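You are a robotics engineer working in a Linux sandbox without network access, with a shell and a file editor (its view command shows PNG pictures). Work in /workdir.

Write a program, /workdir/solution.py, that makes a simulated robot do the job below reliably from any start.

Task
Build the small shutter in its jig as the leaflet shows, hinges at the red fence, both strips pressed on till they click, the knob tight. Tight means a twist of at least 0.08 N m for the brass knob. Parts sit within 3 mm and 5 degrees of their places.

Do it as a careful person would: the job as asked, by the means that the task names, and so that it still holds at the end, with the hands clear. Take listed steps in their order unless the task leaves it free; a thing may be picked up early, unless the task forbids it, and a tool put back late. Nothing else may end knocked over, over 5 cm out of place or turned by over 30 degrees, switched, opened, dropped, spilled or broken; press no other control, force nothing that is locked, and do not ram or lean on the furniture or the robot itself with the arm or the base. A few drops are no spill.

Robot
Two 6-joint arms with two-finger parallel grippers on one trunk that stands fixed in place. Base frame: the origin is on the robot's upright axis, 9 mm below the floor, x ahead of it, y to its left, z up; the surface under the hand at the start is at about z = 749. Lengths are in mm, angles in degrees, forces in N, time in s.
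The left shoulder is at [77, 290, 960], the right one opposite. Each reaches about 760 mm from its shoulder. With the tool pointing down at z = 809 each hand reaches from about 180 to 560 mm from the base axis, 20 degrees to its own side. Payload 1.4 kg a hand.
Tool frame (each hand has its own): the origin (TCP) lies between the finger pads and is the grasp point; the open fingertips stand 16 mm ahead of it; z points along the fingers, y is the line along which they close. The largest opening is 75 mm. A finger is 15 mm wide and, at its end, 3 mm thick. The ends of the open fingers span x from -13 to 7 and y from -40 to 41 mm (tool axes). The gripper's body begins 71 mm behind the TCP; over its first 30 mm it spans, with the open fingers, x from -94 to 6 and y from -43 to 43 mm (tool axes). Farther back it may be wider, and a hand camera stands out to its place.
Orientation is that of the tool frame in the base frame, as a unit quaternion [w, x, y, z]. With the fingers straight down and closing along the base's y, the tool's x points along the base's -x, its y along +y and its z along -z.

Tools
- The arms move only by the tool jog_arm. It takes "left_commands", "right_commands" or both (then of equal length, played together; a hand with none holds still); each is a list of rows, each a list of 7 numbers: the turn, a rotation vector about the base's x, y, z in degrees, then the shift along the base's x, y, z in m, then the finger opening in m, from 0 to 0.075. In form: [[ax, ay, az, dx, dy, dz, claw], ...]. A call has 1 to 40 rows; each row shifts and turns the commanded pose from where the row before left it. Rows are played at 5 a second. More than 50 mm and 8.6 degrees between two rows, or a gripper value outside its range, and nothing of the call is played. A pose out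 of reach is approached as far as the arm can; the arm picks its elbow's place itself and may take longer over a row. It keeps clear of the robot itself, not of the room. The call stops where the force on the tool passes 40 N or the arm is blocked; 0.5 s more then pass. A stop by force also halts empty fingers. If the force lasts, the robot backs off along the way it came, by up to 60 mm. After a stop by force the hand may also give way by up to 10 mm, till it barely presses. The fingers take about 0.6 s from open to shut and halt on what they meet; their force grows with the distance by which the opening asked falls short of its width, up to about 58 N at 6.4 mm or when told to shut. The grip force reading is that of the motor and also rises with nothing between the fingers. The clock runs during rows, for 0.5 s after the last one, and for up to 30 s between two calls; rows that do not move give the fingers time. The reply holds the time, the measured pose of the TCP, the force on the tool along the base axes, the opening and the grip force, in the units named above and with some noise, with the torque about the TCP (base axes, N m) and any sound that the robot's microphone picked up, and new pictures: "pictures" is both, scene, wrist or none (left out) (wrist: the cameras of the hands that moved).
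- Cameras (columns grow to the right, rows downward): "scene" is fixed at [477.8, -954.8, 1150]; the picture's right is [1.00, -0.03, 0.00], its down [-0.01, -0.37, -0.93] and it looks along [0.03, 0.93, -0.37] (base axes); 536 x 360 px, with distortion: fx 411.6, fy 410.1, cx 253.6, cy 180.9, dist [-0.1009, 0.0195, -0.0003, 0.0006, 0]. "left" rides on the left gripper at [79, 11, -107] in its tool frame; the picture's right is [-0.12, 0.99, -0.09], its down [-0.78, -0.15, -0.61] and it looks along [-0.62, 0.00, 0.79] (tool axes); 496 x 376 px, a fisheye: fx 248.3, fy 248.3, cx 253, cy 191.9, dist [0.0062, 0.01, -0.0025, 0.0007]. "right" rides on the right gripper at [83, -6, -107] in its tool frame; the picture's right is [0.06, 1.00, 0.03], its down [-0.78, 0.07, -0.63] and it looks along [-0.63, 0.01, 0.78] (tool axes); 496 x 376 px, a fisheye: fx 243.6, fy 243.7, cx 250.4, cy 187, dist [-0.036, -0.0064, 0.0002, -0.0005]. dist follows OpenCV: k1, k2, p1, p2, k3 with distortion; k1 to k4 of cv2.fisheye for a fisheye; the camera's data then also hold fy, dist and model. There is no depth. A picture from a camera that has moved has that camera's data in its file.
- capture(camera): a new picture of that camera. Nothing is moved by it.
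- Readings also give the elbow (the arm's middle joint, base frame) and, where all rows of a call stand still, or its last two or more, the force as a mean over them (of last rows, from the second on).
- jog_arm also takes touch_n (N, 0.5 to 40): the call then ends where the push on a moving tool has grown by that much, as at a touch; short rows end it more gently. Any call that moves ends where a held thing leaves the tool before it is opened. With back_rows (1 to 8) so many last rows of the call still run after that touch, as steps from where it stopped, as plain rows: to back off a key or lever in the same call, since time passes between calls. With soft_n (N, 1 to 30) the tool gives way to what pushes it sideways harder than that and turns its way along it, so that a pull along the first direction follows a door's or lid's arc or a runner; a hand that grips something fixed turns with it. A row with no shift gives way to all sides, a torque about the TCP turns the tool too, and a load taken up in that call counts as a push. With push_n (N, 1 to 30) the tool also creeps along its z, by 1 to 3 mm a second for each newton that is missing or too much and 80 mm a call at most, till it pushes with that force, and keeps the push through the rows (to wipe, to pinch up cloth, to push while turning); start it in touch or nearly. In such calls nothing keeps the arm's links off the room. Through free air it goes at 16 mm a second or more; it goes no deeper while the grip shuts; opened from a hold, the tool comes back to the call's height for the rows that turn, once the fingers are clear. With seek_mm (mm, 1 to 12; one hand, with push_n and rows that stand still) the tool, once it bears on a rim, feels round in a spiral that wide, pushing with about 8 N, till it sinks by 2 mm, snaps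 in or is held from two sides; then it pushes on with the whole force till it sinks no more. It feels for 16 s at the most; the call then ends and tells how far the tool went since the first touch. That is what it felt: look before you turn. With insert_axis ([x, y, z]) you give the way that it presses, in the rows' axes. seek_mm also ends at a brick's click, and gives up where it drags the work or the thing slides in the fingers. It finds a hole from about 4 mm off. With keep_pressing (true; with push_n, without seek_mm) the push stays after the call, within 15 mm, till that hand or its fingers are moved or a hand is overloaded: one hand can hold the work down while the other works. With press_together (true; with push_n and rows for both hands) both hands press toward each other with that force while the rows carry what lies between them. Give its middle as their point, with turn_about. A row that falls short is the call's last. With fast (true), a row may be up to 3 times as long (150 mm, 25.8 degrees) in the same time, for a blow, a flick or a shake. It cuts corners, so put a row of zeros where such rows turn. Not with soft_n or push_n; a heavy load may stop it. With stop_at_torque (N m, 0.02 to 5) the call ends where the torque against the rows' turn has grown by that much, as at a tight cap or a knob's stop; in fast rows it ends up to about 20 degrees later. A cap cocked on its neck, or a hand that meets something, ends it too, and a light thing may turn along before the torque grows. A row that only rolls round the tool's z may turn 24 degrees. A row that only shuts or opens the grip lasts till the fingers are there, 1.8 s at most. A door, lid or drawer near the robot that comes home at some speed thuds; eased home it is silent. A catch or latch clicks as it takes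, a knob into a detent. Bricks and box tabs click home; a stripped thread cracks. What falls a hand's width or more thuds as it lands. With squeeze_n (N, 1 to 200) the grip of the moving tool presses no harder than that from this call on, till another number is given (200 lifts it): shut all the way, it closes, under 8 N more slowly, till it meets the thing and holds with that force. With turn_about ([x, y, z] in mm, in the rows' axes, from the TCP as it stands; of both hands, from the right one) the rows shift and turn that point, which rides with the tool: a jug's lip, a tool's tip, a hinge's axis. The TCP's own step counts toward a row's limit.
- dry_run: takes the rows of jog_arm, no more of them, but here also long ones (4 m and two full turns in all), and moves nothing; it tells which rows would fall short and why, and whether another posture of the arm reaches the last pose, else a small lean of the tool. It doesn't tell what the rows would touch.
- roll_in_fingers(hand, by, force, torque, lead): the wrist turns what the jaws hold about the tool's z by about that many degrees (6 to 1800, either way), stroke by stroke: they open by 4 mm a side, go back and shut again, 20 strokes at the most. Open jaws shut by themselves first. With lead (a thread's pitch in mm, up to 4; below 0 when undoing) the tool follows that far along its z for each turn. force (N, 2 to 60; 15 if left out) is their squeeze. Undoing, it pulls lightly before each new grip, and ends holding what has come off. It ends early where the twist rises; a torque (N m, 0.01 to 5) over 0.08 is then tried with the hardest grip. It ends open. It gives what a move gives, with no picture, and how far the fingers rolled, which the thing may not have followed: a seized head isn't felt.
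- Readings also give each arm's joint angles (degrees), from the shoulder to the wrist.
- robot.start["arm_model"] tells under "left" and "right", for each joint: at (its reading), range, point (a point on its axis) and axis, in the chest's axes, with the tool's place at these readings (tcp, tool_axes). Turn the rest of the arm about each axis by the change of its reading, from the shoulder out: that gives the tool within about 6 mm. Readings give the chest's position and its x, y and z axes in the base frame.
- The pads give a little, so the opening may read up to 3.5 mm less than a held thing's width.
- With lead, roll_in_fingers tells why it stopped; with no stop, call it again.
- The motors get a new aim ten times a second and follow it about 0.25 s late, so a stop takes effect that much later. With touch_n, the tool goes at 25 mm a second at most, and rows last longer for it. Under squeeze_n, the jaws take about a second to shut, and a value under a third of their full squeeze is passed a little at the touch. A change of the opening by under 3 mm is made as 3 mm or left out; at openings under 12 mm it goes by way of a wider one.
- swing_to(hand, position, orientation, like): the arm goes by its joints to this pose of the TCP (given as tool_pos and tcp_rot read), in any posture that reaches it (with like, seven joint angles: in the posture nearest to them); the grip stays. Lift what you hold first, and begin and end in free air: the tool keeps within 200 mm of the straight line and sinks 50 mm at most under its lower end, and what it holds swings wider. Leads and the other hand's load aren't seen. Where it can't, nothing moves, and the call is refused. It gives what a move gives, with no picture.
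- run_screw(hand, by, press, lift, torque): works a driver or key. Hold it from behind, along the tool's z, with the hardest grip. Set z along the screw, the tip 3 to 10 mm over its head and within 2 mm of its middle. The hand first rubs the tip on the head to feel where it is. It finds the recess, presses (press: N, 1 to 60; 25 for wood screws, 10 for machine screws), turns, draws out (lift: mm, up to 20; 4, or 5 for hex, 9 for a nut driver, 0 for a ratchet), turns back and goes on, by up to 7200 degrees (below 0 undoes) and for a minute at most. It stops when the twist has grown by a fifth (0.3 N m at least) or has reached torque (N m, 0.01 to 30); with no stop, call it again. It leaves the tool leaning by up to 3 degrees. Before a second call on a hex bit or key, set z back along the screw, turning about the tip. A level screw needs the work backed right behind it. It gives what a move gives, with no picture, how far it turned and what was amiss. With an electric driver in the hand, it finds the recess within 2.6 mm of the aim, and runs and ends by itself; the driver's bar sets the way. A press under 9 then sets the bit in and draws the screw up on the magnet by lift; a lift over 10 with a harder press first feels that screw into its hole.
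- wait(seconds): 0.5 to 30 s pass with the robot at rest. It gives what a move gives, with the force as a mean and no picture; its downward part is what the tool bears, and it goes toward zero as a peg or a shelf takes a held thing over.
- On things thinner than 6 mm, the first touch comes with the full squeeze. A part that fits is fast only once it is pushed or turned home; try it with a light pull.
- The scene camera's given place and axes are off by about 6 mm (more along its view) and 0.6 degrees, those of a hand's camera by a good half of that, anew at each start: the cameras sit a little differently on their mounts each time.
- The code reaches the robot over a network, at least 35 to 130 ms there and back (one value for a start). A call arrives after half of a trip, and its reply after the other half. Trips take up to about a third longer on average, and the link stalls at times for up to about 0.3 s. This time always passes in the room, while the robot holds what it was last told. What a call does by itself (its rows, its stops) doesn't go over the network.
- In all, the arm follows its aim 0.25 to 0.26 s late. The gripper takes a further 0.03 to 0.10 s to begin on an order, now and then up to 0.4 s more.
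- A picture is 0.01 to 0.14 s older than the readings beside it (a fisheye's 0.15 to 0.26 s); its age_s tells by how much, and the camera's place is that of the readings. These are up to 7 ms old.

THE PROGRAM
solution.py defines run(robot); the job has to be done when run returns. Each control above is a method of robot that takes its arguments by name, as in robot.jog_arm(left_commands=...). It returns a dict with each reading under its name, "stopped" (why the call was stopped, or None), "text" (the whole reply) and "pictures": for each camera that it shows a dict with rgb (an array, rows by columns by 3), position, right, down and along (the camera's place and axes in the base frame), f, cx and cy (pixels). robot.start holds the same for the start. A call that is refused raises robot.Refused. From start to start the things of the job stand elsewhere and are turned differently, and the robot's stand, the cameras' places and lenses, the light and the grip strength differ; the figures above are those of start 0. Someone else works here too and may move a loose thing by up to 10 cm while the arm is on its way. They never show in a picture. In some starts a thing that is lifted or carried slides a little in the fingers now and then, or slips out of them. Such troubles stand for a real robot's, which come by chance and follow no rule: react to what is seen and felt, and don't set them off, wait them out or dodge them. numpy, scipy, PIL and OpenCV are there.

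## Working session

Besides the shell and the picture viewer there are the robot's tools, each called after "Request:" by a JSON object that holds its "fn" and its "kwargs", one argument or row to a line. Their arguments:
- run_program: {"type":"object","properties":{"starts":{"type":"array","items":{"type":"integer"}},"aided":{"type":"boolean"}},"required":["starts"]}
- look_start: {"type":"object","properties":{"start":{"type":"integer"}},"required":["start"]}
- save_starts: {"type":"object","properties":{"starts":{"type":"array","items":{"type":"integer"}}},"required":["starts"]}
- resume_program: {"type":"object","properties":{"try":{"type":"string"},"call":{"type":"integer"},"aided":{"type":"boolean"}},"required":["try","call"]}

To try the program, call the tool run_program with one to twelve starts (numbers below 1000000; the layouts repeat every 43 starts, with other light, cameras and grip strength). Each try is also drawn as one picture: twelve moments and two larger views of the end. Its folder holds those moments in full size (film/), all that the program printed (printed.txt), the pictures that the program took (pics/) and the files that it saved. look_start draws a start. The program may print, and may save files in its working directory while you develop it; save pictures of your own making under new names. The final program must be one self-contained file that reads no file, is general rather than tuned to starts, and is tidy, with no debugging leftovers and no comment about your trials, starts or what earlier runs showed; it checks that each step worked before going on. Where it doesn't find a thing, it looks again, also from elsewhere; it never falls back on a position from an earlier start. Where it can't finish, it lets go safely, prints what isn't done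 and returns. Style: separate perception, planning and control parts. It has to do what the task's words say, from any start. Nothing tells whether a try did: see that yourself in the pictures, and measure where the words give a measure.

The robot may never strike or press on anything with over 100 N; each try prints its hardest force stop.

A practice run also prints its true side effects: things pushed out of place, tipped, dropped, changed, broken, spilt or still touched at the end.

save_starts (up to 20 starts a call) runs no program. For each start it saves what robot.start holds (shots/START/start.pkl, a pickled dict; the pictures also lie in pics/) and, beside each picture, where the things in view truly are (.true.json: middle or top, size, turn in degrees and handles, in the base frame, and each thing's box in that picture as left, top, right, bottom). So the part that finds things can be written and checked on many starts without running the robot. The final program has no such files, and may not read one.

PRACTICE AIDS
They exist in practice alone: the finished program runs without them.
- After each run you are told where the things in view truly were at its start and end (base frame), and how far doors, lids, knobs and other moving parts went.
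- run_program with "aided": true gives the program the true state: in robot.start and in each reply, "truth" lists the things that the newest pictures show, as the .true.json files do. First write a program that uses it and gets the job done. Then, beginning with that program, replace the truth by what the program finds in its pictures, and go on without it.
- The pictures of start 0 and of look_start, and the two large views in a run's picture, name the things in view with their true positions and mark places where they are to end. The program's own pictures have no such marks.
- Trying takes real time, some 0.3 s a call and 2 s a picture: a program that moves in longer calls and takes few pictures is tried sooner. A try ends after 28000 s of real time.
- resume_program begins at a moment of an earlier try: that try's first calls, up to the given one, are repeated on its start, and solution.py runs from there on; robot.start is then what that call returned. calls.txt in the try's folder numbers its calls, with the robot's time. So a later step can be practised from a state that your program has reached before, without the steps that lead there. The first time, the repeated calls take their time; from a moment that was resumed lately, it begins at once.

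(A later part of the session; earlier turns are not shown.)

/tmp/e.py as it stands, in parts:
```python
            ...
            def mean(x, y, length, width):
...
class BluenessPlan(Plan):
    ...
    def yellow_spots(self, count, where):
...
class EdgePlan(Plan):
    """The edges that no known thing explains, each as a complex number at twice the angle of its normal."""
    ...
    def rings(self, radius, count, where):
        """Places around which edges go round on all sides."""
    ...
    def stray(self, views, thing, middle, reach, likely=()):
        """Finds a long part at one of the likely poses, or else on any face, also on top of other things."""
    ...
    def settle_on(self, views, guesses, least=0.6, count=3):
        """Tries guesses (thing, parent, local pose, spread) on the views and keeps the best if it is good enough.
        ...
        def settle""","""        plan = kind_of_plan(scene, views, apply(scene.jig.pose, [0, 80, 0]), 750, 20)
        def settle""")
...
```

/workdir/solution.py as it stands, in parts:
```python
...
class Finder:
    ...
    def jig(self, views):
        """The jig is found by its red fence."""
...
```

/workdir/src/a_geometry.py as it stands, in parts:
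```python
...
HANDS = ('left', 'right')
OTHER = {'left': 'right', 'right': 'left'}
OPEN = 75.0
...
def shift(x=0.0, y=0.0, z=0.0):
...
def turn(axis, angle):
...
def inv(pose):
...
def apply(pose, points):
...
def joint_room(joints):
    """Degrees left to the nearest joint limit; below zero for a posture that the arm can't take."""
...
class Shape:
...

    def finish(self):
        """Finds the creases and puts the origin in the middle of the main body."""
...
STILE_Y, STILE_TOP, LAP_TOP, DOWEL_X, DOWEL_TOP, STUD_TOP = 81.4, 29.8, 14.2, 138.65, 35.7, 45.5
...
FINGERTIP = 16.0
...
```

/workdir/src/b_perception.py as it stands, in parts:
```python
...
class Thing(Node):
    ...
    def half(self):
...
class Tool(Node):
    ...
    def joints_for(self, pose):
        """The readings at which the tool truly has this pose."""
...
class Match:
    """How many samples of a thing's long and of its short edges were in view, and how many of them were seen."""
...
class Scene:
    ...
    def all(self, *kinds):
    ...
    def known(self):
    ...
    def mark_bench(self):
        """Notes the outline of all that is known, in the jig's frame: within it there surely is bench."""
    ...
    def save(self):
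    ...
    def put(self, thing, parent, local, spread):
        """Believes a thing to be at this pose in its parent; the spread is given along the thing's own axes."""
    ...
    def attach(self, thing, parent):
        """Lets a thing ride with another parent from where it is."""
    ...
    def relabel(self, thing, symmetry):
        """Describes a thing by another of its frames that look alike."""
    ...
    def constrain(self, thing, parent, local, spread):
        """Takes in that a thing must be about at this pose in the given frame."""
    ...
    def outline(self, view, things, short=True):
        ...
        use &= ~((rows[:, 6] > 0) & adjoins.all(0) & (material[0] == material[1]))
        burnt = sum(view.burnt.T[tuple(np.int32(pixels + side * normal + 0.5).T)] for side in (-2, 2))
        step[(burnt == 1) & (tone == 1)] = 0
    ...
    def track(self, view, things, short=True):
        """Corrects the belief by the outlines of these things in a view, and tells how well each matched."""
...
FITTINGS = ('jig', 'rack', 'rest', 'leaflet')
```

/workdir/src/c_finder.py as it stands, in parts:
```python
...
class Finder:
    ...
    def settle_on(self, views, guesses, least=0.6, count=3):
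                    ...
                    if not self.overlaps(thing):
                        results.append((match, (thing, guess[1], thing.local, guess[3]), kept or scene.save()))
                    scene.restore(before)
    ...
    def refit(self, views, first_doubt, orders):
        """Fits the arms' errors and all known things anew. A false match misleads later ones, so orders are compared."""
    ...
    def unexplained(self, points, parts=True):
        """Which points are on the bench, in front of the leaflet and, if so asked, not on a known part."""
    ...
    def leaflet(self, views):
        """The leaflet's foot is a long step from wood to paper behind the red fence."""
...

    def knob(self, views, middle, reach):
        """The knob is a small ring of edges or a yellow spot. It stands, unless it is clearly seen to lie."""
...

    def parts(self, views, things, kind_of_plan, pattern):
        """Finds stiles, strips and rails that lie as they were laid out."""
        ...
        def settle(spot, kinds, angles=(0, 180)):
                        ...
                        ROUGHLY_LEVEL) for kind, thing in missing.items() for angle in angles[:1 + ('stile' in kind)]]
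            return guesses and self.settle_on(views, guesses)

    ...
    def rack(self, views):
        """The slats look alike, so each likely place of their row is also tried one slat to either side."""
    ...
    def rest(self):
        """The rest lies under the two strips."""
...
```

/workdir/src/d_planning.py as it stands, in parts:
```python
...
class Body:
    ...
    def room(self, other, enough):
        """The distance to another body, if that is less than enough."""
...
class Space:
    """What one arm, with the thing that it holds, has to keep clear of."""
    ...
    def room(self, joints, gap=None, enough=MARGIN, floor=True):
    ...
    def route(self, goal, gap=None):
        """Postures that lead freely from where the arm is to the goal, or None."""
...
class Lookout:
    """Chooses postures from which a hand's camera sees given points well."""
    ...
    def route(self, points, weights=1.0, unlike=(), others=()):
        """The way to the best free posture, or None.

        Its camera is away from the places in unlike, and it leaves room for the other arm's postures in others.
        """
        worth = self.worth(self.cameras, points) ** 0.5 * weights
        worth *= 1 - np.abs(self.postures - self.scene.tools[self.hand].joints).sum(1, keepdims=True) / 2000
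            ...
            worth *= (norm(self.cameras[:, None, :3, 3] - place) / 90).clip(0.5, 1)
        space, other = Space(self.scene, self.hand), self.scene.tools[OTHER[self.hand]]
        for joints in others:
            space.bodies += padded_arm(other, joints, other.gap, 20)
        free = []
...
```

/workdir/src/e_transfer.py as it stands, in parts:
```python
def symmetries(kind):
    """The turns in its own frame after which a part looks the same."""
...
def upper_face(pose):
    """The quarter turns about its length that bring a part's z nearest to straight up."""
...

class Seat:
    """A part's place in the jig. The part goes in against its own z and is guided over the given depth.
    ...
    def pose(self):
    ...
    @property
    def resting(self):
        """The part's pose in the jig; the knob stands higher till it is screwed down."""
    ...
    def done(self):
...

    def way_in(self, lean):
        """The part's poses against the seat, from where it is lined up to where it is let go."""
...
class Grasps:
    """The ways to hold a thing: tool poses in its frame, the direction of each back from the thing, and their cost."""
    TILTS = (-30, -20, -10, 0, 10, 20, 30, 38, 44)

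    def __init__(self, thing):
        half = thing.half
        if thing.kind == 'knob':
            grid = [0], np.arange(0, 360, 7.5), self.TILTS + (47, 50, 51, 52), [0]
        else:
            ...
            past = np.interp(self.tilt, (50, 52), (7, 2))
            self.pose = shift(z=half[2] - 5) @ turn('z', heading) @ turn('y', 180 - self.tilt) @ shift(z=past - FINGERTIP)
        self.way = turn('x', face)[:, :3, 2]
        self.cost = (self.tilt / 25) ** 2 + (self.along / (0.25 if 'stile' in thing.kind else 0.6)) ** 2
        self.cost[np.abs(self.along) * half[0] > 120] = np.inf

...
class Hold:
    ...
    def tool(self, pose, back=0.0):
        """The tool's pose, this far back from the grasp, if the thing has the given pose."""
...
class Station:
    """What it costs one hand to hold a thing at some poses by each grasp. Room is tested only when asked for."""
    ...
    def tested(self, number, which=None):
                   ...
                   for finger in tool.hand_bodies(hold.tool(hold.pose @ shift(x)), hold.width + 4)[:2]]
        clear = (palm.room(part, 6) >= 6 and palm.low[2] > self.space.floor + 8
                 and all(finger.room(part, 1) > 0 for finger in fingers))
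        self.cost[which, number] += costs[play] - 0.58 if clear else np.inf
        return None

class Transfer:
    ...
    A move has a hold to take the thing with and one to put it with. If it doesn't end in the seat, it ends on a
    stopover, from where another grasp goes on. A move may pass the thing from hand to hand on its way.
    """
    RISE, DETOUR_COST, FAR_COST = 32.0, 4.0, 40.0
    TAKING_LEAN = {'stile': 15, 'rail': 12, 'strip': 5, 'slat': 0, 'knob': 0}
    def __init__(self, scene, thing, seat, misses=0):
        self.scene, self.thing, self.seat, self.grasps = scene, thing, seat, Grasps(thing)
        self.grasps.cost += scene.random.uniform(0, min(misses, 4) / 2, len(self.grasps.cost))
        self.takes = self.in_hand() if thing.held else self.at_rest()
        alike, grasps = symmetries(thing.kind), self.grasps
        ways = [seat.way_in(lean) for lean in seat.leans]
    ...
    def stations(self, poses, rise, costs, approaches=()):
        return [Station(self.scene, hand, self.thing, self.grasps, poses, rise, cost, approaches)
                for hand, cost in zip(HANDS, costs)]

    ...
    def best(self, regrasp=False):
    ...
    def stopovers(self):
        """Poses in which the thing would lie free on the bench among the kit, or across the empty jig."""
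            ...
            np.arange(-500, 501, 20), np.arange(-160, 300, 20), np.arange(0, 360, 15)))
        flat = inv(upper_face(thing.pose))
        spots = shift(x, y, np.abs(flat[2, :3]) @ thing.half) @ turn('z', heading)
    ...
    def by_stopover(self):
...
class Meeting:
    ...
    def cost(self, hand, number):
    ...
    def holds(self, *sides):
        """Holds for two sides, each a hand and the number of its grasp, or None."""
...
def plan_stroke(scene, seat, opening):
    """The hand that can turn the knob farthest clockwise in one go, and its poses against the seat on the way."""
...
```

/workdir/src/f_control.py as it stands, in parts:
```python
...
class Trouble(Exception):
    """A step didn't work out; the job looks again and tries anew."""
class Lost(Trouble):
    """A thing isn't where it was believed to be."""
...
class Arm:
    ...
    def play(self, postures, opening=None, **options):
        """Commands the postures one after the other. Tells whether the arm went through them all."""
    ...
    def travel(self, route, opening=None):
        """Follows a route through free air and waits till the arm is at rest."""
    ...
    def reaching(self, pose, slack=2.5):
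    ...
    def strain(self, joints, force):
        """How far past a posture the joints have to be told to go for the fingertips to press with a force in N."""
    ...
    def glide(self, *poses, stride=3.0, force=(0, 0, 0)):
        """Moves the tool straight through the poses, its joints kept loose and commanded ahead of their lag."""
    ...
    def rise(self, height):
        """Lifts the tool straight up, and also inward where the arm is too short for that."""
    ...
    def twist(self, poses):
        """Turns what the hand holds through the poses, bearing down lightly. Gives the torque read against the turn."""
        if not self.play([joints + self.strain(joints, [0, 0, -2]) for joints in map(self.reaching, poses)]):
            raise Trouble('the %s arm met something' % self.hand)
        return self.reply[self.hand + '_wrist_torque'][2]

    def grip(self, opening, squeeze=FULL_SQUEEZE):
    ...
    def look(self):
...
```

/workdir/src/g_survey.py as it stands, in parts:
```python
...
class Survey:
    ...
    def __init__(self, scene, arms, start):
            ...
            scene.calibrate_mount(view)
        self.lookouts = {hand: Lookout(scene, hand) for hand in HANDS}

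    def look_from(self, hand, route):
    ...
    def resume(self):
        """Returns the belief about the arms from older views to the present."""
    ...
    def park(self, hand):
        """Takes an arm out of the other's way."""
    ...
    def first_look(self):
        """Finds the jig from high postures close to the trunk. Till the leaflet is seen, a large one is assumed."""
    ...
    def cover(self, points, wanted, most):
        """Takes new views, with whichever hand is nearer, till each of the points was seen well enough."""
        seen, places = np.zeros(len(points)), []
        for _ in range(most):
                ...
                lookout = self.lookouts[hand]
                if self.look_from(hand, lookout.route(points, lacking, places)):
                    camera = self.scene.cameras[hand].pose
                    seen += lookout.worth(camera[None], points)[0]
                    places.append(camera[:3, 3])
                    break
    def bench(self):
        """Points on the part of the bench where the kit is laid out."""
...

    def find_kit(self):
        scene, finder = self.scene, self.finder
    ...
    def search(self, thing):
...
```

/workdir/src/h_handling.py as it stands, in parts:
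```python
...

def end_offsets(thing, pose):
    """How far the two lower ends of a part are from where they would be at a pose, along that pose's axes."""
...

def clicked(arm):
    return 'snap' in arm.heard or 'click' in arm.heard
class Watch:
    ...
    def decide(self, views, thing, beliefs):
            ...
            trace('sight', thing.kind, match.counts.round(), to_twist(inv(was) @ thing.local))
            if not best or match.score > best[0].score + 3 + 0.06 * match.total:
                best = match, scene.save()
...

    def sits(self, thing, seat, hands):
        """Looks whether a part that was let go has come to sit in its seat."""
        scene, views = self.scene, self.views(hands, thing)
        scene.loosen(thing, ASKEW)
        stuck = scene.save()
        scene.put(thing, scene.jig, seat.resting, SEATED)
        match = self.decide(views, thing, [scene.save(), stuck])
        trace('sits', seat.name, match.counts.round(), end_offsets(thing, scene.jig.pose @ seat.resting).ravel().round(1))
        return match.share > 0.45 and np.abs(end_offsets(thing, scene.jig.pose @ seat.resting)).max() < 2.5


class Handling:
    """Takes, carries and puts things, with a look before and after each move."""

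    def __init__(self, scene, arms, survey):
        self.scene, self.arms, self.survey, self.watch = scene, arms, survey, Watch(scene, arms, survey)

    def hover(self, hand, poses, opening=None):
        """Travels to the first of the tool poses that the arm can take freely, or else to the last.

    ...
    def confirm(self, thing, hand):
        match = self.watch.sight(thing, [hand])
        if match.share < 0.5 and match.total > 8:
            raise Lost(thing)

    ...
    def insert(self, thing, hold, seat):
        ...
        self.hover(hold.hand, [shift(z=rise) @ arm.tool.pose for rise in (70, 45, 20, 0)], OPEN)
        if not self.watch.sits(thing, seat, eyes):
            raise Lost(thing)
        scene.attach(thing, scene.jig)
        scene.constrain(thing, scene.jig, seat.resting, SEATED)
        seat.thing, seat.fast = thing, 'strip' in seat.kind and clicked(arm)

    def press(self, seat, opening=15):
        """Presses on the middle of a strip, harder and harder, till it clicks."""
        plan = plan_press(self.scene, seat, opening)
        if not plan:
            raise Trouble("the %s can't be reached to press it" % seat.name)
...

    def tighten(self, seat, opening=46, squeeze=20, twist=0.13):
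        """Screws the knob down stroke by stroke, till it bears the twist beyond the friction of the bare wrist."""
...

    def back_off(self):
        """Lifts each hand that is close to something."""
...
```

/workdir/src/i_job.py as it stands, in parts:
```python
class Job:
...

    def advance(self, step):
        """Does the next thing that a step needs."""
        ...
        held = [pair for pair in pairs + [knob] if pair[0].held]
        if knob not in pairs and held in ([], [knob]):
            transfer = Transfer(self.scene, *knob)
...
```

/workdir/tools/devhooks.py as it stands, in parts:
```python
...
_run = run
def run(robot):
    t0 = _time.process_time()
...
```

```bash
cd /workdir && cat tools/dev.py | head -80; cat tools/sm.py; grep -n "^def \|^class \|^[A-Z_, ]* = " src/a_geometry.py | cut -c1-170
```

```text
import os; os.environ["OPENBLAS_NUM_THREADS"]="1"
import sys,glob,pickle,time,os
sys.path.insert(0,'/workdir/tools')
for _f in sorted(glob.glob('/workdir/src/[a-x]_*.py')): exec(compile(open(_f).read(),_f,'exec'))
from mont import mont
np.set_printoptions(precision=2,suppress=True,linewidth=170)
def survey_views(path):
    log=pickle.load(open(path,'rb')); st=log[0][1]; V=[]
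    def mk(h,r,p): return View(h,p,{k:read_joints(k,r) for k in HANDS},{k:r[k+'_finger_gap'] for k in HANDS})
    V=[mk(h,st,st['pictures'][h]) for h in HANDS]
    for e in log[1:]:
        if e[0]=='go': r=e[4]
        if e[0]=='shot': V.append(mk(e[1],r,e[4]['pictures'][e[1]]))
    return st,V
def overlay(sc,v,things=None,k=2,text=''):
    sv=sc.save(); e=sc.outline(v,things or sc.known()); sc.restore(sv)
    im=cv2.resize(v.picture['rgb'][...,::-1],None,fx=k,fy=k,interpolation=cv2.INTER_CUBIC)
    cv2.drawContours(im,cv2.findContours(cv2.resize(v.clear,None,fx=k,fy=k),cv2.RETR_LIST,cv2.CHAIN_APPROX_SIMPLE)[0],-1,(255,0,255),1)
    if len(e.pixels):
        o,s=v.steps_across(e,e.pixels); ok=((np.abs(o)<1.1)&(s>0)).any(1)
        for p,g in zip(e.pixels,ok): cv2.circle(im,tuple(np.round(((p+.5)*k-.5)*4).astype(int)),5,(255,0,0) if g else (0,0,255),-1,cv2.LINE_AA,2)
    cv2.putText(im,text,(4,16),0,.55,(0,255,255),2)
    return im
def yaw(T): return np.degrees(np.arctan2(T[1,0],T[0,0]))
def rectify(sc,v,T,xr,yr,k=4,grid=10):
    a,b=np.meshgrid(np.arange(xr[0],xr[1],1/k),np.arange(yr[1],yr[0],-1/k)); cam=sc.enter(v)
    im=resample(np.ascontiguousarray(v.picture['rgb'][...,::-1]),sc.lenses[v.hand].project(apply(inv(cam)@T,np.dstack([a,b,0*a])*sc.scale)),cv2.INTER_CUBIC)
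    for x in range(-1000,1000,grid):
        for y in range(-1000,1000,grid):
            i,j=int(round((yr[1]-y)*k)),int(round((x-xr[0])*k))
            if 0<=i<im.shape[0] and 0<=j<im.shape[1]:
                big=x%(5*grid)==0 and y%(5*grid)==0; cv2.circle(im,(j,i),2 if big else 1,(0,0,255) if big else (255,0,0),-1)
                if big: cv2.putText(im,f'{x},{y}',(j+3,i-3),0,.4,(0,255,255))
    return im

def trace(*a): pass
def alltruth(s):
    log=pickle.load(open(f'/workdir/runs/010_start{s}/log.pkl','rb')); T={}
    for e in log:
        for t in e[-1].get('truth',[]): T[(t['name'],tuple(t['centre']))]=t
    return list(T.values())
import json
def unsnap(sc,d):
    sc.scale=d['scale']; sc.doubt=_grow(sc,d['doubt'].astype(float)); sc.grey=d['grey']; sc.bench=d.get('bench')
    for n,f in zip(sc.nodes,d['nodes']):
        vars(n).update(f); n.parent=None if f['parent'] is None else sc.nodes[f['parent']]
        if isinstance(n,Tool): n.local=np.pad(n.local,(0,21-len(n.local)))
    sc.all('leaflet')[0].shape=leaflet_shape(d['leaflet']); return sc
class Run:
    def __init__(s,name):
        s.dir=sorted(glob.glob(f'/workdir/runs/*{name}'))[-1]; vars(s).update(pickle.load(open(s.dir+'/log.pkl','rb')))
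    def scene(s,call=None):
        return unsnap(Scene(s.start), s.end if call is None else [x for x in s.shots if x[0]>=call][0][2])
    def after(s,call):
        return unsnap(Scene(s.start), s.snaps.get(call,s.end))
    def view(s,call):
        call,h,_=[x for x in s.shots if x[0]>=call][0]
        r=[c[2] for c in s.calls[:call] if 'time_s' in c[2]]; r=r[-1] if r else s.start
        f=sorted(glob.glob(f'{s.dir}/pics/*.png'),key=lambda f:int(os.path.basename(f).split('_')[0]))[-len(s.shots):][[x[0] for x in s.shots].index(call)]; assert h in f; p=json.load(open(f[:-3]+'json')); p['rgb']=cv2.imread(f)[...,::-1].copy()
        v=View(h,p,{k:read_joints(k,r) for k in HANDS},{k:r[k+'_finger_gap'] for k in HANDS}); v.call=call; return v
    def views(s,a=0,b=1e9):
        V=[View(h,s.start['pictures'][h],{k:read_joints(k,s.start) for k in HANDS},dict.fromkeys(HANDS,75.)) for h in HANDS] if a==0 else []
        for v in V: v.call=0
        return V+[s.view(x[0]) for x in s.shots if a<=x[0]<=b]

def _grow(sc,P):
    if len(P)<len(sc.doubt):
        for t in sc.tools.values(): P=np.insert(np.insert(P,[t.block.stop-3]*3,0,0),[t.block.stop-3]*3,0,1)
    return P
def layout(s):
    sc=pickle.load(open(f'/workdir/data/scene_{s}.pkl','rb'))['scene']
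    for h in HANDS: sc.tools[h].joints=posture(h,-40,270,970); sc.tools[h].palm=palm_shape(sc.cameras[h].local)
    return sc
"""sm.py RUNPREFIX: events of runs"""
import sys,glob,re
for d in sorted(glob.glob(f'/workdir/runs/{sys.argv[1]}*'),key=lambda d:(d.split('_start')[0],int(d.split('start')[1]))):
    try: L=open(d+'/trace.txt').read().split('\n')
    except OSError: print(d,'NO TRACE'); continue
    out=[];last=None
    for l in L:
        m=re.match(r'(\d+)\|\d+ !(.*)',l)
        if not m: continue
        t=m[2].replace('trouble the ','').replace("isn't where it should be",'LOST').replace('reply jog_arm ','')
        if re.match(r'survey 1\d set',t): continue
        if 'left the tool' in t: t='SLIP'
        t=re.sub(r"\{'(\w+) hand out of reach.*?: \"?'?row \d+ \(row \d+: (.*?);.*",r'\1: \2',t)
        t=re.sub(r'pressed (\w+)-hole strip',r'p\1',t)
        t=t[:110]
        if t==last: out[-1]+='*'
        else: out.append(f'{m[1]} {t}')
        last=t
    if len(out)>16: out=out[:11]+['...']+out[-4:]
    P=open(d+'/printed.txt').read().strip().split('\n')
    print('==',d.split('/')[-1],'|',' '.join(p[:45] for p in P[-3:]));print('   ','; '.join(out))
14:HANDS = ('left', 'right')
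15:OTHER = {'left': 'right', 'right': 'left'}
16:OPEN = 75.0
23:def shift(x=0.0, y=0.0, z=0.0):
30:def turn(axis, angle):
40:def inv(pose):
44:def norm(vectors):
48:def unit(vectors):
52:def apply(pose, points):
56:def from_twist(twist):
62:def to_twist(pose):
66:def adjoint(pose):
74:SHOULDER = {'left': np.array([60.0, 300.0, 959.8]), 'right': np.array([60.0, -300.0, 959.8])}
75:SHOULDER_OUT, UPPER_ARM, FOREARM, ELBOW_OUT, WRIST = 20.0, 264.0, 245.0, 60.0, 73.7
76:TOOL = np.array([44.0, 0.0, 166.4])
77:JOINT_AXES = 'zyyyxz'
78:LINKS = [shift(SHOULDER_OUT), shift(z=UPPER_ARM), shift(-ELBOW_OUT, 0, FOREARM), shift(z=WRIST), shift(), shift(*TOOL)]
79:JOINT_LOW = np.array([-100.0, -40.0, 22.0, -85.0, -85.0, -115.0])
80:JOINT_HIGH = np.array([100.0, 110.0, 139.0, 85.0, 85.0, 115.0])
83:def joint_frames(hand, joints):
91:def forward(hand, joints):
95:def backward(hand, tool):
113:def joint_room(joints):
118:def body_room(tool):
126:def joint_twists(frames):
131:def weight_torques(frames):
143:WOOD, GREEN, RED, BRASS, STEEL, PAPER, DARK = range(7)
144:LIGHTNESS = np.array([0.0, 0.15, -0.3, 0.0, 0.0, 0.3, -1.5])
145:COOLNESS = np.array([-0.4, 0.12, -1.0, -0.6, 0.0, -0.03, 0.0])
148:class Shape:
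231:JIG_FLOOR, JIG_RIM = 10.0, 19.8
232:STILE_Y, STILE_TOP, LAP_TOP, DOWEL_X, DOWEL_TOP, STUD_TOP = 81.4, 29.8, 14.2, 138.65, 35.7, 45.5
233:SLOT_MOUTHS = -90.85 + 28.11 * np.arange(8)
234:SLOT_LEAN, SLAT_LEAN, KNOB_THREAD = 28.0, 33.0, 4.0
235:RACK_PITCH, RACK_FLOOR, REST_TOP = 30.2, 5.7, 13.0
238:def stile_shape(hinged):
263:def bar_shape(half, holes):
271:def slat_shape():
283:def knob_shape(neck=8.6, head=13.3, under=13.6, rim=22.0, top=26.0):
297:def jig_shape():
309:def stand_shape(half, floor, bars, top):
318:def leaflet_shape(half_width):
326:FINGER_OUTLINE = np.array([(6.4, 23.1, -50.5), (6.1, 14.85, -29.8), (5.9, 7.6, -11.9), (5.8, 2.75, 15.7),
328:FINGERTIP = 16.0
331:def finger_shape(side):
340:def palm_shape(camera):
350:def link_shape(xs, ys, zs):
356:SHAPES = {
369:FINGERS = {side: finger_shape(side) for side in (-1, 1)}
370:WRIST_MOTORS = link_shape((-92, 35), (-36, 36), (-105, 35))
371:FOREARM_TUBE = link_shape((-32, 32), (-35, 35), (-FOREARM - 30, 30))
372:CHEST = link_shape((-100, 135), (-410, 410), (870, 925))
```

```bash
cd /workdir && python3 - <<'E'
import sys; sys.path.insert(0,'tools')
from ed import *
sub('b',"burnt = sum(view.burnt.T[tuple(np.int32(pixels + side * normal + 0.5).T)] for side in (-2, 2))",
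"beside = np.int32(pixels + [-2 * normal, 2 * normal] + 0.5).clip(0, np.array(view.burnt.T.shape) - 1)\n        burnt = view.burnt[beside[..., 1], beside[..., 0]].sum(0)")
E
T=1 python3 tools/sv.py 034_start19 2>&1 | grep -v "^rack\|marks\|stile\|strip\|rail" | cut -c1-220 | tail -20; cat tools/crop.py
```

```text
guess 2 jig [ 380. -105.   -0.] 301/407 jig [ 578. -160.   -0.] 195/425
refit [706, 701, 706, 707, 702, 713]
refit [1681, 1681, 1673, 1675]
refit [5224, 5239]
guess 10 knob [523. -92.  13.] 42/50 knob [512. -99.  13.] 33/49 knob [ 511. -100.   13.] 29/49 knob [528. -89.  13.] 28/48
guess 6 knob [ 510. -100.   13.] 78/120 knob [ 510. -101.   13.] 75/120 knob [527. -89.  13.] 74/120 knob [512. -99.  13.] 70/119
guess 100 knob [531. -89.  13.] 23/26 knob [523. -92.  13.] 23/27 knob [527. -90.  12.] 31/43 knob [523. -91.  13.] 21/27
guess 40 knob [526. -92.  12.] 55/74 knob [ 512. -100.   11.] 41/54 knob [512. -99.  11.] 43/60 knob [513. -92.  12.] 33/45
guess 6 knob [524. -93.  13.] 118/182 knob [511. -99.  10.] 78/111 knob [511. -95.  12.] 70/109 knob [ 510. -100.   10.] 79/128
!survey 16 {'knob'}
refit [5096, 5764, 5714, 5703]
guess 10 knob [523. -93.  13.] 41/49 knob [ 510. -101.   13.] 32/49 knob [527. -89.  13.] 28/48 knob [511. -99.  13.] 29/49
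guess 6 knob [524. -92.  13.] 91/120 knob [ 509. -102.   13.] 70/120 knob [ 509. -101.   13.] 68/120 knob [512. -99.  13.] 62/119
guess 100 knob [523. -93.  13.] 23/27 knob [526. -91.  12.] 26/35 knob [525. -91.  13.] 21/28 knob [524. -92.  13.] 29/43
guess 40 knob [525. -92.  13.] 60/76 knob [523. -92.  13.] 41/48 knob [518. -92.  12.] 47/63 knob [ 511. -101.   12.] 49/67
guess 6 knob [517. -92.  12.] 94/128 knob [ 510. -100.   11.] 84/125 knob [517. -93.  12.] 83/130 knob [516. -97.  13.] 100/166
!survey 16 set()
start19 16 38s err 1.7/5.0 dz 1.6 scale -0.000+-0.002 hin 90 stu 78 cro 88 two 90 thr 90 sla 63 kno 65 jig 79 [] []
"""crop.py run:x:y:z:radius[:a:b] ... : crops round a base point from the 6 best views"""
exec(open('/workdir/tools/dev.py').read())
ims=[]; N=int(os.environ.get('N',6))
for arg in sys.argv[1:]:
    name,*a=arg.split(':'); R=Run(name); p=np.array(a[:3],float); r=float(a[3])
    last=int(a[5]) if len(a)>4 else max(int(l.split('|')[0]) for l in open(R.dir+'/trace.txt') if '!survey' in l)
    V=R.views(int(a[4]) if len(a)>4 else 0,last); sc=R.after(last); C=[]
    for v in V:
        l=apply(inv(sc.enter(v)),p); px=sc.lenses[v.hand].project(l)
        if resample(v.clear,px[None,None],cv2.INTER_NEAREST)[0,0]: C.append((norm(l),px,v))
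    C=sorted(C,key=lambda c:c[0])[:N]
    for d,px,v in C:
        k=110/(r/d*245); im=cv2.warpAffine(np.ascontiguousarray(v.picture['rgb'][...,::-1]),np.array([[k,0,110-k*px[0]],[0,k,110-k*px[1]]]),(220,220),flags=cv2.INTER_CUBIC)
        cv2.putText(im,'%d %s %d'%(v.call,v.hand[0],d),(3,14),0,.45,(255,0,255)); ims.append(im)
    ims+=[np.zeros((220,220,3),np.uint8)]*(N-len(C))
mont(ims,'/workdir/view/o.png',N,1)
```

```bash
cd /workdir && rm -f view/o.png; python3 tools/crop.py 034_start19:524:-92:755:35
```

```text
(no output)
```

View /workdir/view/o.png

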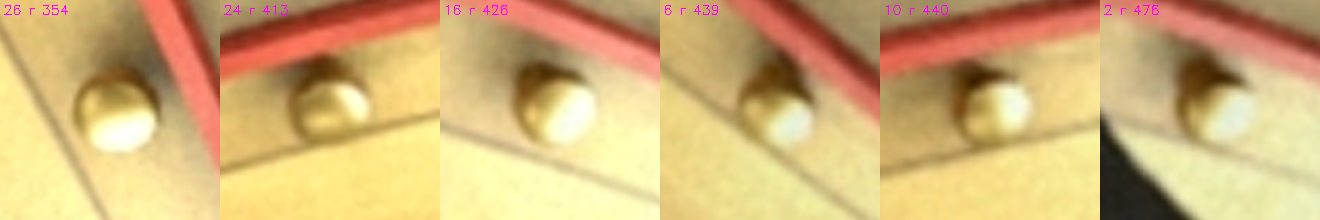

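```bash
cd /workdir && for s in 4 11 17; do echo == $s; grep -B7 -m2 "trouble" runs/035_start$s/trace.txt | cut -c1-150; done; echo; grep -h "sits" runs/035_start*/trace.txt | python3 -c "
import sys,re,numpy as np
from collections import defaultdict
D=defaultdict(list)
for l in sys.stdin:
    m=re.search(r'sits (.*?) \[(.*?)\] \[(.*?)\]',l); k=[w for w in ('slat','stile','rail','strip','knob') if w in m[1]][0]
    c=np.array(m[2].split(),float); o=np.abs(np.array(m[3].split(),float).reshape(2,3)).max(0); D[k].append([(c[1]+c[3])/max(1,c[0]+c[2]),c[0]+c[2],*o])
np.set_printoptions(precision=2,suppress=True)
for k,v in D.items(): print(k,len(v)); print(np.percentile(v,[0,5,50,95,100],axis=0).T)
"
```

```text
== 4
510|1152 in three-hole strip right [ 1.7  0.2  0.5  1.7 -0.4  1.5]
510|1152 inserted [ 1.72  0.16  0.45  1.71 -0.42  1.54]
515|1157 fixed left 180/216 15/28 31/37 0/0 31/47 0/0 33/78 0/0 0/0 0/13 0/10 0/0 0/0 0/18
515|1157 fixed right 5/47 24/29 0/0 0/0 85/88 17/19 22/24 28/38 19/26 23/36 17/36 3/37 7/28 6/22
515|1157 sight three-hole strip [135. 115.  41.  32.] [ 0.13 -0.19  0.13  0.02  0.04 -0.08]
515|1157 sight three-hole strip [158. 137.  42.  38.] [-0.16 -0.16  1.54  2.62  0.04 -0.03]
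515|1157 sits three-hole strip [158. 137.  42.  38.] [ 1.5  0.1  2.1  1.5 -0.7  2.9]
515|1157 !trouble the three-hole strip isn't where it should be
== 11
28|46 guess knob [697.05  11.23 760.93] [  0.     0.   104.    35.55] 0.34
28|46 guess knob [704.32  17.05 760.84] [ 0.    0.   97.   52.53] 0.54
28|46 !survey 16 set()
28|46 move knob 33.35 False left left False False
31|72 fixed left 0/0
31|72 sight knob [ 0.  0. 27. 15.] [ 0.56 -0.5   0.01  0.   -0.    0.  ]
31|72 sight knob [ 0.  0. 27. 12.] [ 4.38 -2.62  0.01 -0.   -0.   -0.03]
31|72 !trouble out of reach of the left arm
31|72 move knob 35.51 False left left False False
33|75 fixed left 0/0
33|75 sight knob [ 0.  0. 27. 13.] [ 0.85  0.5   0.02 -0.   -0.   -0.  ]
33|75 sight knob [ 0.  0. 27. 12.] [ 4.08  0.47  0.01 -0.   -0.    0.01]
33|75 !trouble the knob isn't where it should be
== 17
274|635 in slat 2 from the right left [-0.1 -0.7  1.4 -0.1 -1.5  2. ]
274|635 inserted [-0.05 -0.68  1.43 -0.06 -1.54  2.04]
279|640 fixed right 114/140 73/86 63/75 95/111 0/1 4/5
279|640 fixed left 45/73 199/276 134/162 78/95 26/41 76/79
279|640 sight slat [37. 26.  6.  3.] [-0.14  0.08 -0.08 -0.05  0.   -0.02]
279|640 sight slat [57. 34. 28. 23.] [  0.46   2.86 -16.69  16.12   3.88  -0.96]
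279|640 sits slat 2 from the right [57. 34. 28. 23.] [-0.2  2.3  5.7 -0.5 -2.7 -2.3]
279|640 !trouble the slat isn't where it should be

stile 24
[[  0.71   0.73   0.86   0.89   0.9 ]
 [328.   342.15 422.5  508.35 515.  ]
 [  0.     0.02   0.2    0.48   0.5 ]
 [  0.     0.     0.2    0.47   0.5 ]
 [  0.     0.     0.1    0.2    0.2 ]]
rail 23
[[  0.8    0.81   0.89   0.98   0.98]
 [144.   145.7  169.   189.1  194.  ]
 [  0.     0.     0.2    0.5    0.7 ]
 [  0.1    0.1    0.2    0.4    0.5 ]
 [  0.     0.     0.1    0.1    0.1 ]]
slat 82
[[ 0.46  0.61  0.76  0.89  0.97]
 [36.   41.   61.   82.   85.  ]
 [ 0.    0.    0.1   0.2   1.2 ]
 [ 0.    0.    0.1   0.4   2.7 ]
 [ 0.    0.    0.1   0.1   5.7 ]]
strip 18
[[  0.71   0.72   0.8    0.89   0.93]
 [193.   198.95 220.5  235.05 241.  ]
 [  0.     0.     0.1    0.56   1.5 ]
 [  0.1    0.1    0.2    0.7    0.7 ]
 [  0.1    0.19   0.3    0.77   2.9 ]]
knob 16
[[ 0.73  0.73  0.8   0.86  0.86]
 [21.   21.   34.5  50.25 51.  ]
 [ 0.    0.    0.1   0.23  0.3 ]
 [ 0.    0.    0.05  0.1   0.1 ]
 [ 0.    0.    0.    0.    0.  ]]
```

```bash
cd /workdir && sed -n 272,296p src/e_transfer.py && python3 - <<'E'
import sys; sys.path.insert(0,'tools')
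from ed import *
# ---- finder
sub('c',"results.append((match, (thing, guess[1], thing.local, guess[3]), kept or scene.save()))",
"results.append((match, (thing, guess[1], thing.local, np.multiply(guess[3], 0.7)), kept or scene.save()))")
span('c',"    def knob(self, views, middle, reach):","    def resting(",'''    def knob(self, views, middle, reach, may_lie):
        """The knob is a small ring of edges or a yellow spot. It stands, unless it may lie and is clearly seen to."""
        scene, knob = self.scene, self.scene.all('knob')[0]
        plan = BluenessPlan(scene, views, middle, reach, 14)
        free = self.unexplained(plan.points)
        spots = plan.yellow_spots(2, free)
        for height, count in ((22, 4), (32, 2), (13, 2)):
            spots += EdgePlan(scene, views, middle, reach, height).rings(knob.half[0], count, free)
        standing = [self.resting(knob, spot) for _, spot in spots]
        if not self.settle_on(views, standing, least=0.78 if may_lie else 0.66, count=4) and may_lie:
            fallen = [(knob, parent, local @ turn('z', heading) @ turn('x', 85), [3, 1.5, 3, 6, 10, 0])
                      for _, parent, local, _ in standing for heading in range(0, 360, 45)]
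            upended = [(knob, parent, local @ turn('x', 180), spread) for _, parent, local, spread in standing]
            self.settle_on(views, standing + fallen + upended, least=0.7, count=5)

''')
sub('c',"def parts(self, views, things, kind_of_plan, pattern):","def parts(self, views, things, kind_of_plan, pattern, least):")
sub('c',"return guesses and self.settle_on(views, guesses)","return guesses and self.settle_on(views, guesses, least)")
# ---- survey
sub('g',"""        self.lookouts = {hand: Lookout(scene, hand) for hand in HANDS}
""","""        self.lookouts, self.places = {hand: Lookout(scene, hand) for hand in HANDS}, []
""")
sub('g',"seen, places = np.zeros(len(points)), []","seen = np.zeros(len(points))")
sub('g',"lookout.route(points, lacking, places)","lookout.route(points, lacking, self.places)")
sub('g',"                    places.append(camera[:3, 3])","                    self.places.append(camera[:3, 3])")
span('g',"    def find_kit(self):",None,'''    def around(self, place, reach):
        x, y = np.meshgrid(*[np.linspace(-reach, reach, 7) + middle for middle in place[:2]])
        return apply(self.scene.table.pose, np.c_[x.ravel(), y.ravel(), 0 * x.ravel() + 20])

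    def find_kit(self):
        """Looks over the bench, from more and more places, till all of the kit is found."""
        scene, finder = self.scene, self.finder
        first_doubt = self.first_look()

        def missing(*kinds):
            return [thing for thing in scene.all(*kinds) if not thing.found]

        def find_parts(*method):
            parts = missing('stile', 'strip', 'rail')
            if parts:
                finder.parts(self.views, parts, *method)
            if any(thing.found for thing in parts):
                finder.refit(self.views, first_doubt, 2)

        for attempt, most in enumerate((10, 6, 6, 6)):
            self.cover(self.bench(), 1.3, most)
            middle = apply(scene.jig.pose, [0, 100, 0])
            finder.refit(self.views, first_doubt, 4)
            finder.leaflet(self.views)
            for _ in range(2):
                find_parts(Plan, bar_pattern, 0.6)
            if missing('rack'):
                finder.rack(self.views)
            find_parts(EdgePlan, frame_pattern, 0.7)
            for thing in missing('stile', 'strip', 'rail') * (attempt > 0):
                finder.stray(self.views, thing, middle, 650)
            finder.rest()
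            if missing('knob'):
                finder.knob(self.views, middle, 500 if attempt < 2 else 650, may_lie=attempt > 1)
            self.resume()
            trace('!survey', len(self.views), {thing.kind for thing in missing('')})
            if not missing(''):
                return scene.mark_bench()
        raise Trouble("the %s wasn't found" % missing('')[0].kind)

    def search(self, thing, likely):
        """Looks for a thing, which may be at one of the likely poses, around its last place and then all over the bench."""
        scene, near = self.scene, self.around(thing.pose[:3, 3], 100 + thing.half[0] / 2)
        self.views, self.places = [], self.places[-6:]
        for points, wanted, most in ((near, 2.5, 4), (near, 2.5, 3), (self.bench(), 1.3, 8)):
            count, middle = len(self.views), points.mean(0)
            self.cover(points, wanted, most)
            for view in self.views[count:]:
                scene.track(view, [known for known in scene.known() if known.kind not in FITTINGS[1:]])
            if self.views:
                reach = np.abs(points - middle).max() + thing.half[0] + 30
                if thing.kind == 'knob':
                    self.finder.knob(self.views, middle, reach, may_lie=True)
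                else:
                    self.finder.stray(self.views, thing, middle, reach, likely)
                self.resume()
            trace('!search', thing.kind, len(self.views), thing.found, thing.pose[:3, 3].round(), thing.pose[2, :3])
            if thing.found:
                return
        raise Trouble("the %s wasn't found" % thing.kind)
''')
sub('d',"""        space, other = Space(self.scene, self.hand), self.scene.tools[OTHER[self.hand]]
""","""        space, other = Space(self.scene, self.hand), self.scene.tools[OTHER[self.hand]]
        space.floor += 45 * (self.scene.known() != self.scene.things)
""")
sub('d',"""        Its camera is away from the places in unlike, and it leaves room for the other arm's postures in others.
""","""        Its camera is away from the places in unlike, and it leaves room for the other arm's postures in others.
        While a thing's place isn't known, it stays high above the bench.
""")
# ---- transfer
sub('e','''    def way_in(self, lean):''','''    def holds(self, thing, pose):
        """Whether a part at this pose sits in the seat. A slat has play in its slots, and a strip may not be down yet."""
        allowed = (3, 3.5, 5) if self.kind == 'slat' else (2.5, 2.5, 4.2 if 'strip' in self.kind else 2.5)
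        return (np.abs(end_offsets(thing, self.scene.jig.pose @ self.resting, pose)) < allowed).all()

    def way_in(self, lean):''')
sub('e','''class Seat:''','''def end_offsets(thing, wanted, pose=None):
    """How far the two lower ends of a part are from where they would be at the wanted pose, along that pose's axes."""
    ends = np.array([[-1, 0, -1], [1, 0, -1]]) * thing.half * [thing.kind != 'knob', 1, 1]
    return apply(inv(wanted) @ (thing.pose if pose is None else pose), ends) - ends


class Seat:''')
span('h',"def end_offsets(thing, pose):","def clicked","")
sub('e',"self.TILTS + (47, 50, 51, 52), [0]","self.TILTS + (self.RIGHTING_TILT, 47, 50, 51, 52), [0]")
sub('e',"""    TILTS = (-30, -20, -10, 0, 10, 20, 30, 38, 44)
""","""    TILTS, RIGHTING_TILT = (-30, -20, -10, 0, 10, 20, 30, 38, 44), 46
""")
sub('e',"""        if thing.kind == 'knob':
            past =""","""        self.way = turn('x', face)[:, :3, 2]
        if thing.kind == 'knob':
            past =""")
sub('e',"""@ shift(z=past - FINGERTIP)
        self.way = turn('x', face)[:, :3, 2]
""","""@ shift(z=past - FINGERTIP)
            self.way = np.where(self.tilt[:, None] == self.RIGHTING_TILT, -self.pose[:, :3, 2], self.way)
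""")
sub('e',"""        self.scene, self.thing, self.seat, self.grasps = scene, thing, seat, Grasps(thing)
        self.grasps.cost += scene.random.uniform(0, min(misses, 4) / 2, len(self.grasps.cost))
""","""        self.scene, self.thing, self.seat, self.grasps = scene, thing, seat, Grasps(thing)
        self.whim = min(misses, 4) / 2
        self.grasps.cost += scene.random.uniform(0, self.whim, len(self.grasps.cost))
""")
sub('e',"""        return [Station(self.scene, hand, self.thing, self.grasps, poses, rise, cost, approaches)
""","""        whims = self.scene.random.uniform(0, self.whim, (len(poses), 1))
        return [Station(self.scene, hand, self.thing, self.grasps, poses, rise, cost + whims, approaches)
""")
sub('e',"""from where another grasp goes on. A move may pass the thing from hand to hand on its way.
""","""from where another grasp goes on. A move may pass the thing from hand to hand on its way.
    After misses, chance has a part in the choice, so that the same move isn't tried over and over.
""")
sub('e',"""        clear = (palm.room(part, 6) >= 6 and palm.low[2] > self.space.floor + 8
                 and all(finger.room(part, 1) > 0 for finger in fingers))
""","""        clear = (palm.room(part, 6) >= 6 and palm.low[2] > self.space.floor + 8
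                 and all(finger.room(part, 1) > 0 and finger.low[2] > self.space.floor - 1 for finger in fingers)
                 and min(joint_room(joints), joint_room(tool.joints_for(hold.tool(hold.pose, self.rise)))) > 0)
""")
sub('e',"flat = inv(upper_face(thing.pose))","flat = shift() if thing.kind == 'knob' else inv(upper_face(thing.pose))")
E
```

```text
    def by_stopover(self):
        poses = self.stopovers()
        if not len(poses):
            return None
        downs = self.stations(poses, self.RISE, [np.where(take.cost.min(0) < np.inf, 0, np.inf) for take in self.takes])
        ups = self.stations(poses, self.RISE + 12, [np.where(put.cost.min(0) < np.inf, 0, np.inf) for put in self.puts])
        unlike = (poses[:, None] - self.seat.pose @ symmetries(self.thing.kind)).swapaxes(2, 3)
        far = self.FAR_COST + (norm(unlike) ** 2 @ [5, 0, 0, 1e-4]).min(1)
        while True:
            first = np.hstack([take.cost.min(0) + down.cost for take, down in zip(self.takes, downs)])
            second = np.hstack([2 * up.cost + put.cost.min(0) for up, put in zip(ups, self.puts)])
            costs = first.min(1) + np.minimum(second.min(1), far)
            if not cheapest(costs):
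                return None
            which = costs.argmin()
            side, number = divmod(first[which].argmin(), len(self.grasps.cost))
            holds = [self.takes[side].tested(number), downs[side].tested(number, which)]
            if cheapest(second[which]):
                side, number = divmod(second[which].argmin(), len(self.grasps.cost))
                holds += [ups[side].tested(number, which), self.puts[side].tested(number)]
            if all(holds):
                return self.move(costs.min() + self.DETOUR_COST, *holds[:2], seated=False)

    def hand_to_hand(self):
        grasps, meeting = self.grasps, Meeting(self.scene, self.thing, self.grasps)
```

```bash
cd /workdir && python3 - <<'E'
import sys; sys.path.insert(0,'tools')
from ed import *
sub('e',"""    def by_stopover(self):
        poses = self.stopovers()
        if not len(poses):
            return None
        downs = self.stations(poses, self.RISE, [np.where(take.cost.min(0) < np.inf, 0, np.inf) for take in self.takes])
""","""    def by_stopover(self):
        poses = self.stopovers()
        if not len(poses):
            return None
        downs = self.stations(poses, self.RISE, [np.where(take.cost.min(0) < np.inf, 0, np.inf) for take in self.takes])
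""")
sub('h',"if not best or match.score > best[0].score + 3 + 0.06 * match.total:",
"if not best or match.score > best[0].score + 3 + 0.06 * match.total and match.share > best[0].share + 0.02:")
span('h',"    def sits(self, thing, seat, hands):","class Handling:",'''    def sits(self, thing, seat, hands):
        """Looks whether a part that was let go has come to sit in its seat; if it doesn't seem to, also from elsewhere."""
        scene, views, left_at = self.scene, [], inv(self.scene.jig.pose) @ thing.pose
        for hand in (None, hands[-1], hands[0]):
            views += self.views(self.post(hand, thing, [seat.pose]) if hand else hands, thing)
            beliefs = []
            for local, spread in ((seat.resting, SEATED), (left_at, ASKEW)):
                scene.put(thing, scene.jig, local, spread)
                beliefs.append(scene.save())
            match = self.decide(views, thing, beliefs)
            trace('!' * bool(hand) + 'sits', seat.name, match.counts.round(), end_offsets(thing, scene.jig.pose @ seat.resting).ravel().round(1))
            if match.share > 0.45 and seat.holds(thing, thing.pose):
                return True
        if match.share < 0.6:
            raise Lost(thing)
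        return False


''')
sub('h',"""        if match.share < 0.5 and match.total > 8:
""","""        if match.share < (0.6 if thing.kind == 'knob' else 0.5) and match.total > 8:
""")
sub('h',"""        if not self.watch.sits(thing, seat, eyes):
            raise Lost(thing)
        scene.attach(thing, scene.jig)
        scene.constrain(thing, scene.jig, seat.resting, SEATED)
        seat.thing, seat.fast = thing, 'strip' in seat.kind and clicked(arm)
""","""        if not self.watch.sits(thing, seat, eyes):
            scene.attach(thing, scene.table)
            raise Trouble('the %s sits askew' % seat.name)
        self.accept(thing, seat, 'strip' in seat.kind and clicked(arm))

    def accept(self, thing, seat, fast=False):
        self.scene.attach(thing, self.scene.jig)
        self.scene.constrain(thing, self.scene.jig, seat.resting, SEATED)
        seat.thing, seat.fast = thing, fast
""")
span('h',"    def tighten(self, seat,","    def back_off",'''    def tighten(self, seat, opening=46, twist=0.14):
        """Screws the knob down stroke by stroke, till it bears the twist beyond the friction of the bare wrist.

        The fingers squeeze so lightly that they slip before the thread is harmed, and harder only if they slip too soon.
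        """
        hand, stroke = plan_stroke(self.scene, seat, opening)
        if len(stroke) < 6:
            raise Trouble("the knob can't be reached to turn it")
        arm, legs = self.arms[hand], np.array_split(np.array(stroke[1:]), 5)
        self.survey.park(OTHER[hand])
        self.hover(hand, [seat.pose @ shift(z=rise) @ stroke[0] for rise in (60, 40, 25)], OPEN)
        self.watch.views([hand], seat.thing)
        arm.settle(seat.pose @ shift(z=20) @ stroke[0], 3, opening=opening)
        arm.settle(seat.pose @ stroke[0], 2, 2)
        friction, felt, squeeze, tight = np.mean([arm.twist(seat.pose @ leg) for leg in legs]), [0] * 3, 20, False
        for _ in range(500 // len(stroke)):
            arm.travel([arm.reaching(seat.pose @ grasp) for grasp in stroke[::-1]])
            arm.settle(seat.pose @ stroke[0], 2, 2)
            if abs(arm.grip(0, squeeze) - 2 * seat.thing.half[0]) > 10:
                raise Lost(seat.thing)
            for leg in legs:
                felt.append(arm.twist(seat.pose @ leg) - friction)
                tight = np.mean(felt[-4:]) > twist and min(felt[-4:]) > twist / 2
                if tight or arm.reply['stopped']:
                    break
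            if arm.reply['stopped'] or np.mean(felt[-3:]) > twist / 2:
                squeeze = min(squeeze + 12, 50)
            arm.grip(opening)
            if tight:
                break
        trace('!tightened', hand, len(stroke), friction, len(felt), squeeze, np.round(felt[-8:], 2))
        arm.rise(25)
        self.hover(hand, [shift(z=rise) @ arm.tool.pose for rise in (40, 20, 0)], OPEN)
        seat.fast = tight
        seat.fast = self.watch.sits(seat.thing, seat, [hand]) and tight
        if not seat.fast:
            raise Trouble("the knob didn't come tight") if tight else Lost(seat.thing)

    def abandon(self, thing):
        """Lowers a held thing onto whatever is below it and lets go."""
        arm = self.arms[thing.parent.hand]
        space, low = Space(self.scene, arm.hand), arm.tool.pose
        for pose in shift(z=-np.arange(0, 350, 2)) @ low:
            joints = arm.tool.joints_for(pose)
            if joint_room(joints) < 0 or space.room(joints, enough=1) < 0:
                break
            low = pose
        arm.glide(low, stride=8)
        self.scene.attach(thing, self.scene.table)
        arm.grip(arm.tool.gap + 14)
        arm.rise(50)

''')
sub('f','''        if not self.play([joints + self.strain(joints, [0, 0, -2]) for joints in map(self.reaching, poses)]):
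            raise Trouble('the %s arm met something' % self.hand)
''','''        self.play([joints + self.strain(joints, [0, 0, -2]) for joints in map(self.reaching, poses)])
''')
span('i',"    def advance(self, step):","        if knob not in pairs and",'''    def recover(self, thing, step):
        """Finds a thing again. It may have fallen into a seat, and stays there if that is one of this step's."""
        seats = [seat for seat in self.seats if seat.kind == thing.kind and not seat.thing]
        self.survey.search(thing, [thing.pose] + [self.scene.jig.pose @ seat.resting for seat in seats])
        for seat, symmetry in itertools.product(seats, symmetries(thing.kind)):
            if seat in step and seat.holds(thing, thing.pose @ symmetry):
                self.scene.relabel(thing, symmetry)
                return self.handling.accept(thing, seat)

    def advance(self, step):
        """Does the next thing that a step needs."""
        for thing in self.scene.things:
            if not thing.found:
                return self.recover(thing, step)
        for seat in step:
            if seat.thing and not seat.done:
                return self.handling.tighten(seat) if seat.kind == 'knob' else self.handling.press(seat)
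        seated = [seat.thing for seat in self.seats]
        pairs = [(thing, seat) for seat in step if not seat.thing
                 for thing in self.scene.all(seat.kind) if thing not in seated]
        knob = self.scene.all('knob')[0], self.seats[-1]
        held = [pair for pair in pairs + [knob] if pair[0].held]
''')
span('i',"    def finish(self):","def run(robot)",'''    def inspect(self):
        """Takes a last look at the work. A part that isn't seen in its seat doesn't count."""
        scene, watch = self.scene, self.handling.watch
        things = [seat.thing for seat in self.seats if seat.thing]
        matches = dict.fromkeys(things, Match())
        for hand in HANDS * bool(things):
            if watch.post(hand, scene.jig, [scene.jig.pose @ shift(y=y) for y in (-STILE_Y, STILE_Y)]):
                seen = scene.track(self.arms[hand].look(), [scene.jig] + things)
                matches = {thing: match + seen[thing] for thing, match in matches.items()}
            self.survey.park(hand)
        trace('inspected', ' '.join('%d/%d' % (m.seen, m.total) for m in matches.values()))
        for thing, match in matches.items():
            if match.total > 30 and match.share < 0.25:
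                self.forget(thing)

    def finish(self):
        """Leaves the hands empty and clear of the work, and tells what isn't done."""
        for thing in self.scene.things:
            if thing.held:
                self.attempt(self.handling.abandon, thing)
        self.attempt(self.inspect)
        for hand in HANDS * 2:
            self.attempt(self.survey.park, hand)
        undone = [seat.name for seat in self.seats if not seat.done]
        print('Not done: %s.' % ', '.join(undone) if undone else 'The shutter is built.')


''')
E
python3 tools/sv.py 034_start19 034_start23 028_start14 028_start8 2>&1 | cut -c1-220 & python3 tools/cover.py 11 27 2>&1 | tail -12 | cut -c1-250; wait
```

```text
knob first l+52/-2 34 11 r+10/+23:7>l, r+10/+0:15>l+44/+23:9 | l, l+38/+14:7 | l+20/+11:5lllllll | r+44/+23:10, r | l 5s
knob first r+44/-4 26 ('drag', 'left') [  2.8  -0.7   6.   48.3 -81.2 -16.3  25.1  10.2]
('drag', 'left') [  2.1  -0.6  -1.9  42.3 -77.  -22.1  29.   11.9]
27 r, r | l~, D25 D29 l+44/+30:11 | rl~l~l~l~l+30/+11:6l+30/+11:5l+30/+11:5 | r, r | r 17s
start19 16 20s err 1.6/2.7 dz 0.9 scale +0.002+-0.002 hin 90 stu 78 cro 88 two 89 thr 89 sla 62 kno 80 jig 80 [] []
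start23 16 21s err 14.5/16.2 dz -0.4 scale -0.001+-0.001 hin 90 stu 83 cro 87 two 94 thr 95 sla 72 kno 86 jig 84 [('hinged stile', array([ 516., -486.,  757.])), ('studded stile', array([ 530., -404.,  762.])), ('cross r
start14 16 29s err 1.1/1.9 dz 2.3 scale +0.001+-0.002 hin 83 stu 84 cro 86 two 91 thr 95 sla 78 kno 90 jig 83 [] []
start8 16 21s err 1.4/2.7 dz 0.6 scale +0.001+-0.001 hin 88 stu 88 cro 91 two 92 thr 89 sla 78 kno 80 jig 85 [] []
```

```bash
cd /workdir && python3 - <<'E'
import sys; sys.path.insert(0,'tools')
from ed import *
sub('h','''raise Trouble("the knob didn't come tight") if tight else Lost(seat.thing)''','''raise Trouble("the knob didn't come tight")''')
E
python3 tools/build.py && python3 -m pyflakes solution.py 2>&1 | head
```

```text
2720 lines
python3.13: No module named pyflakes
```

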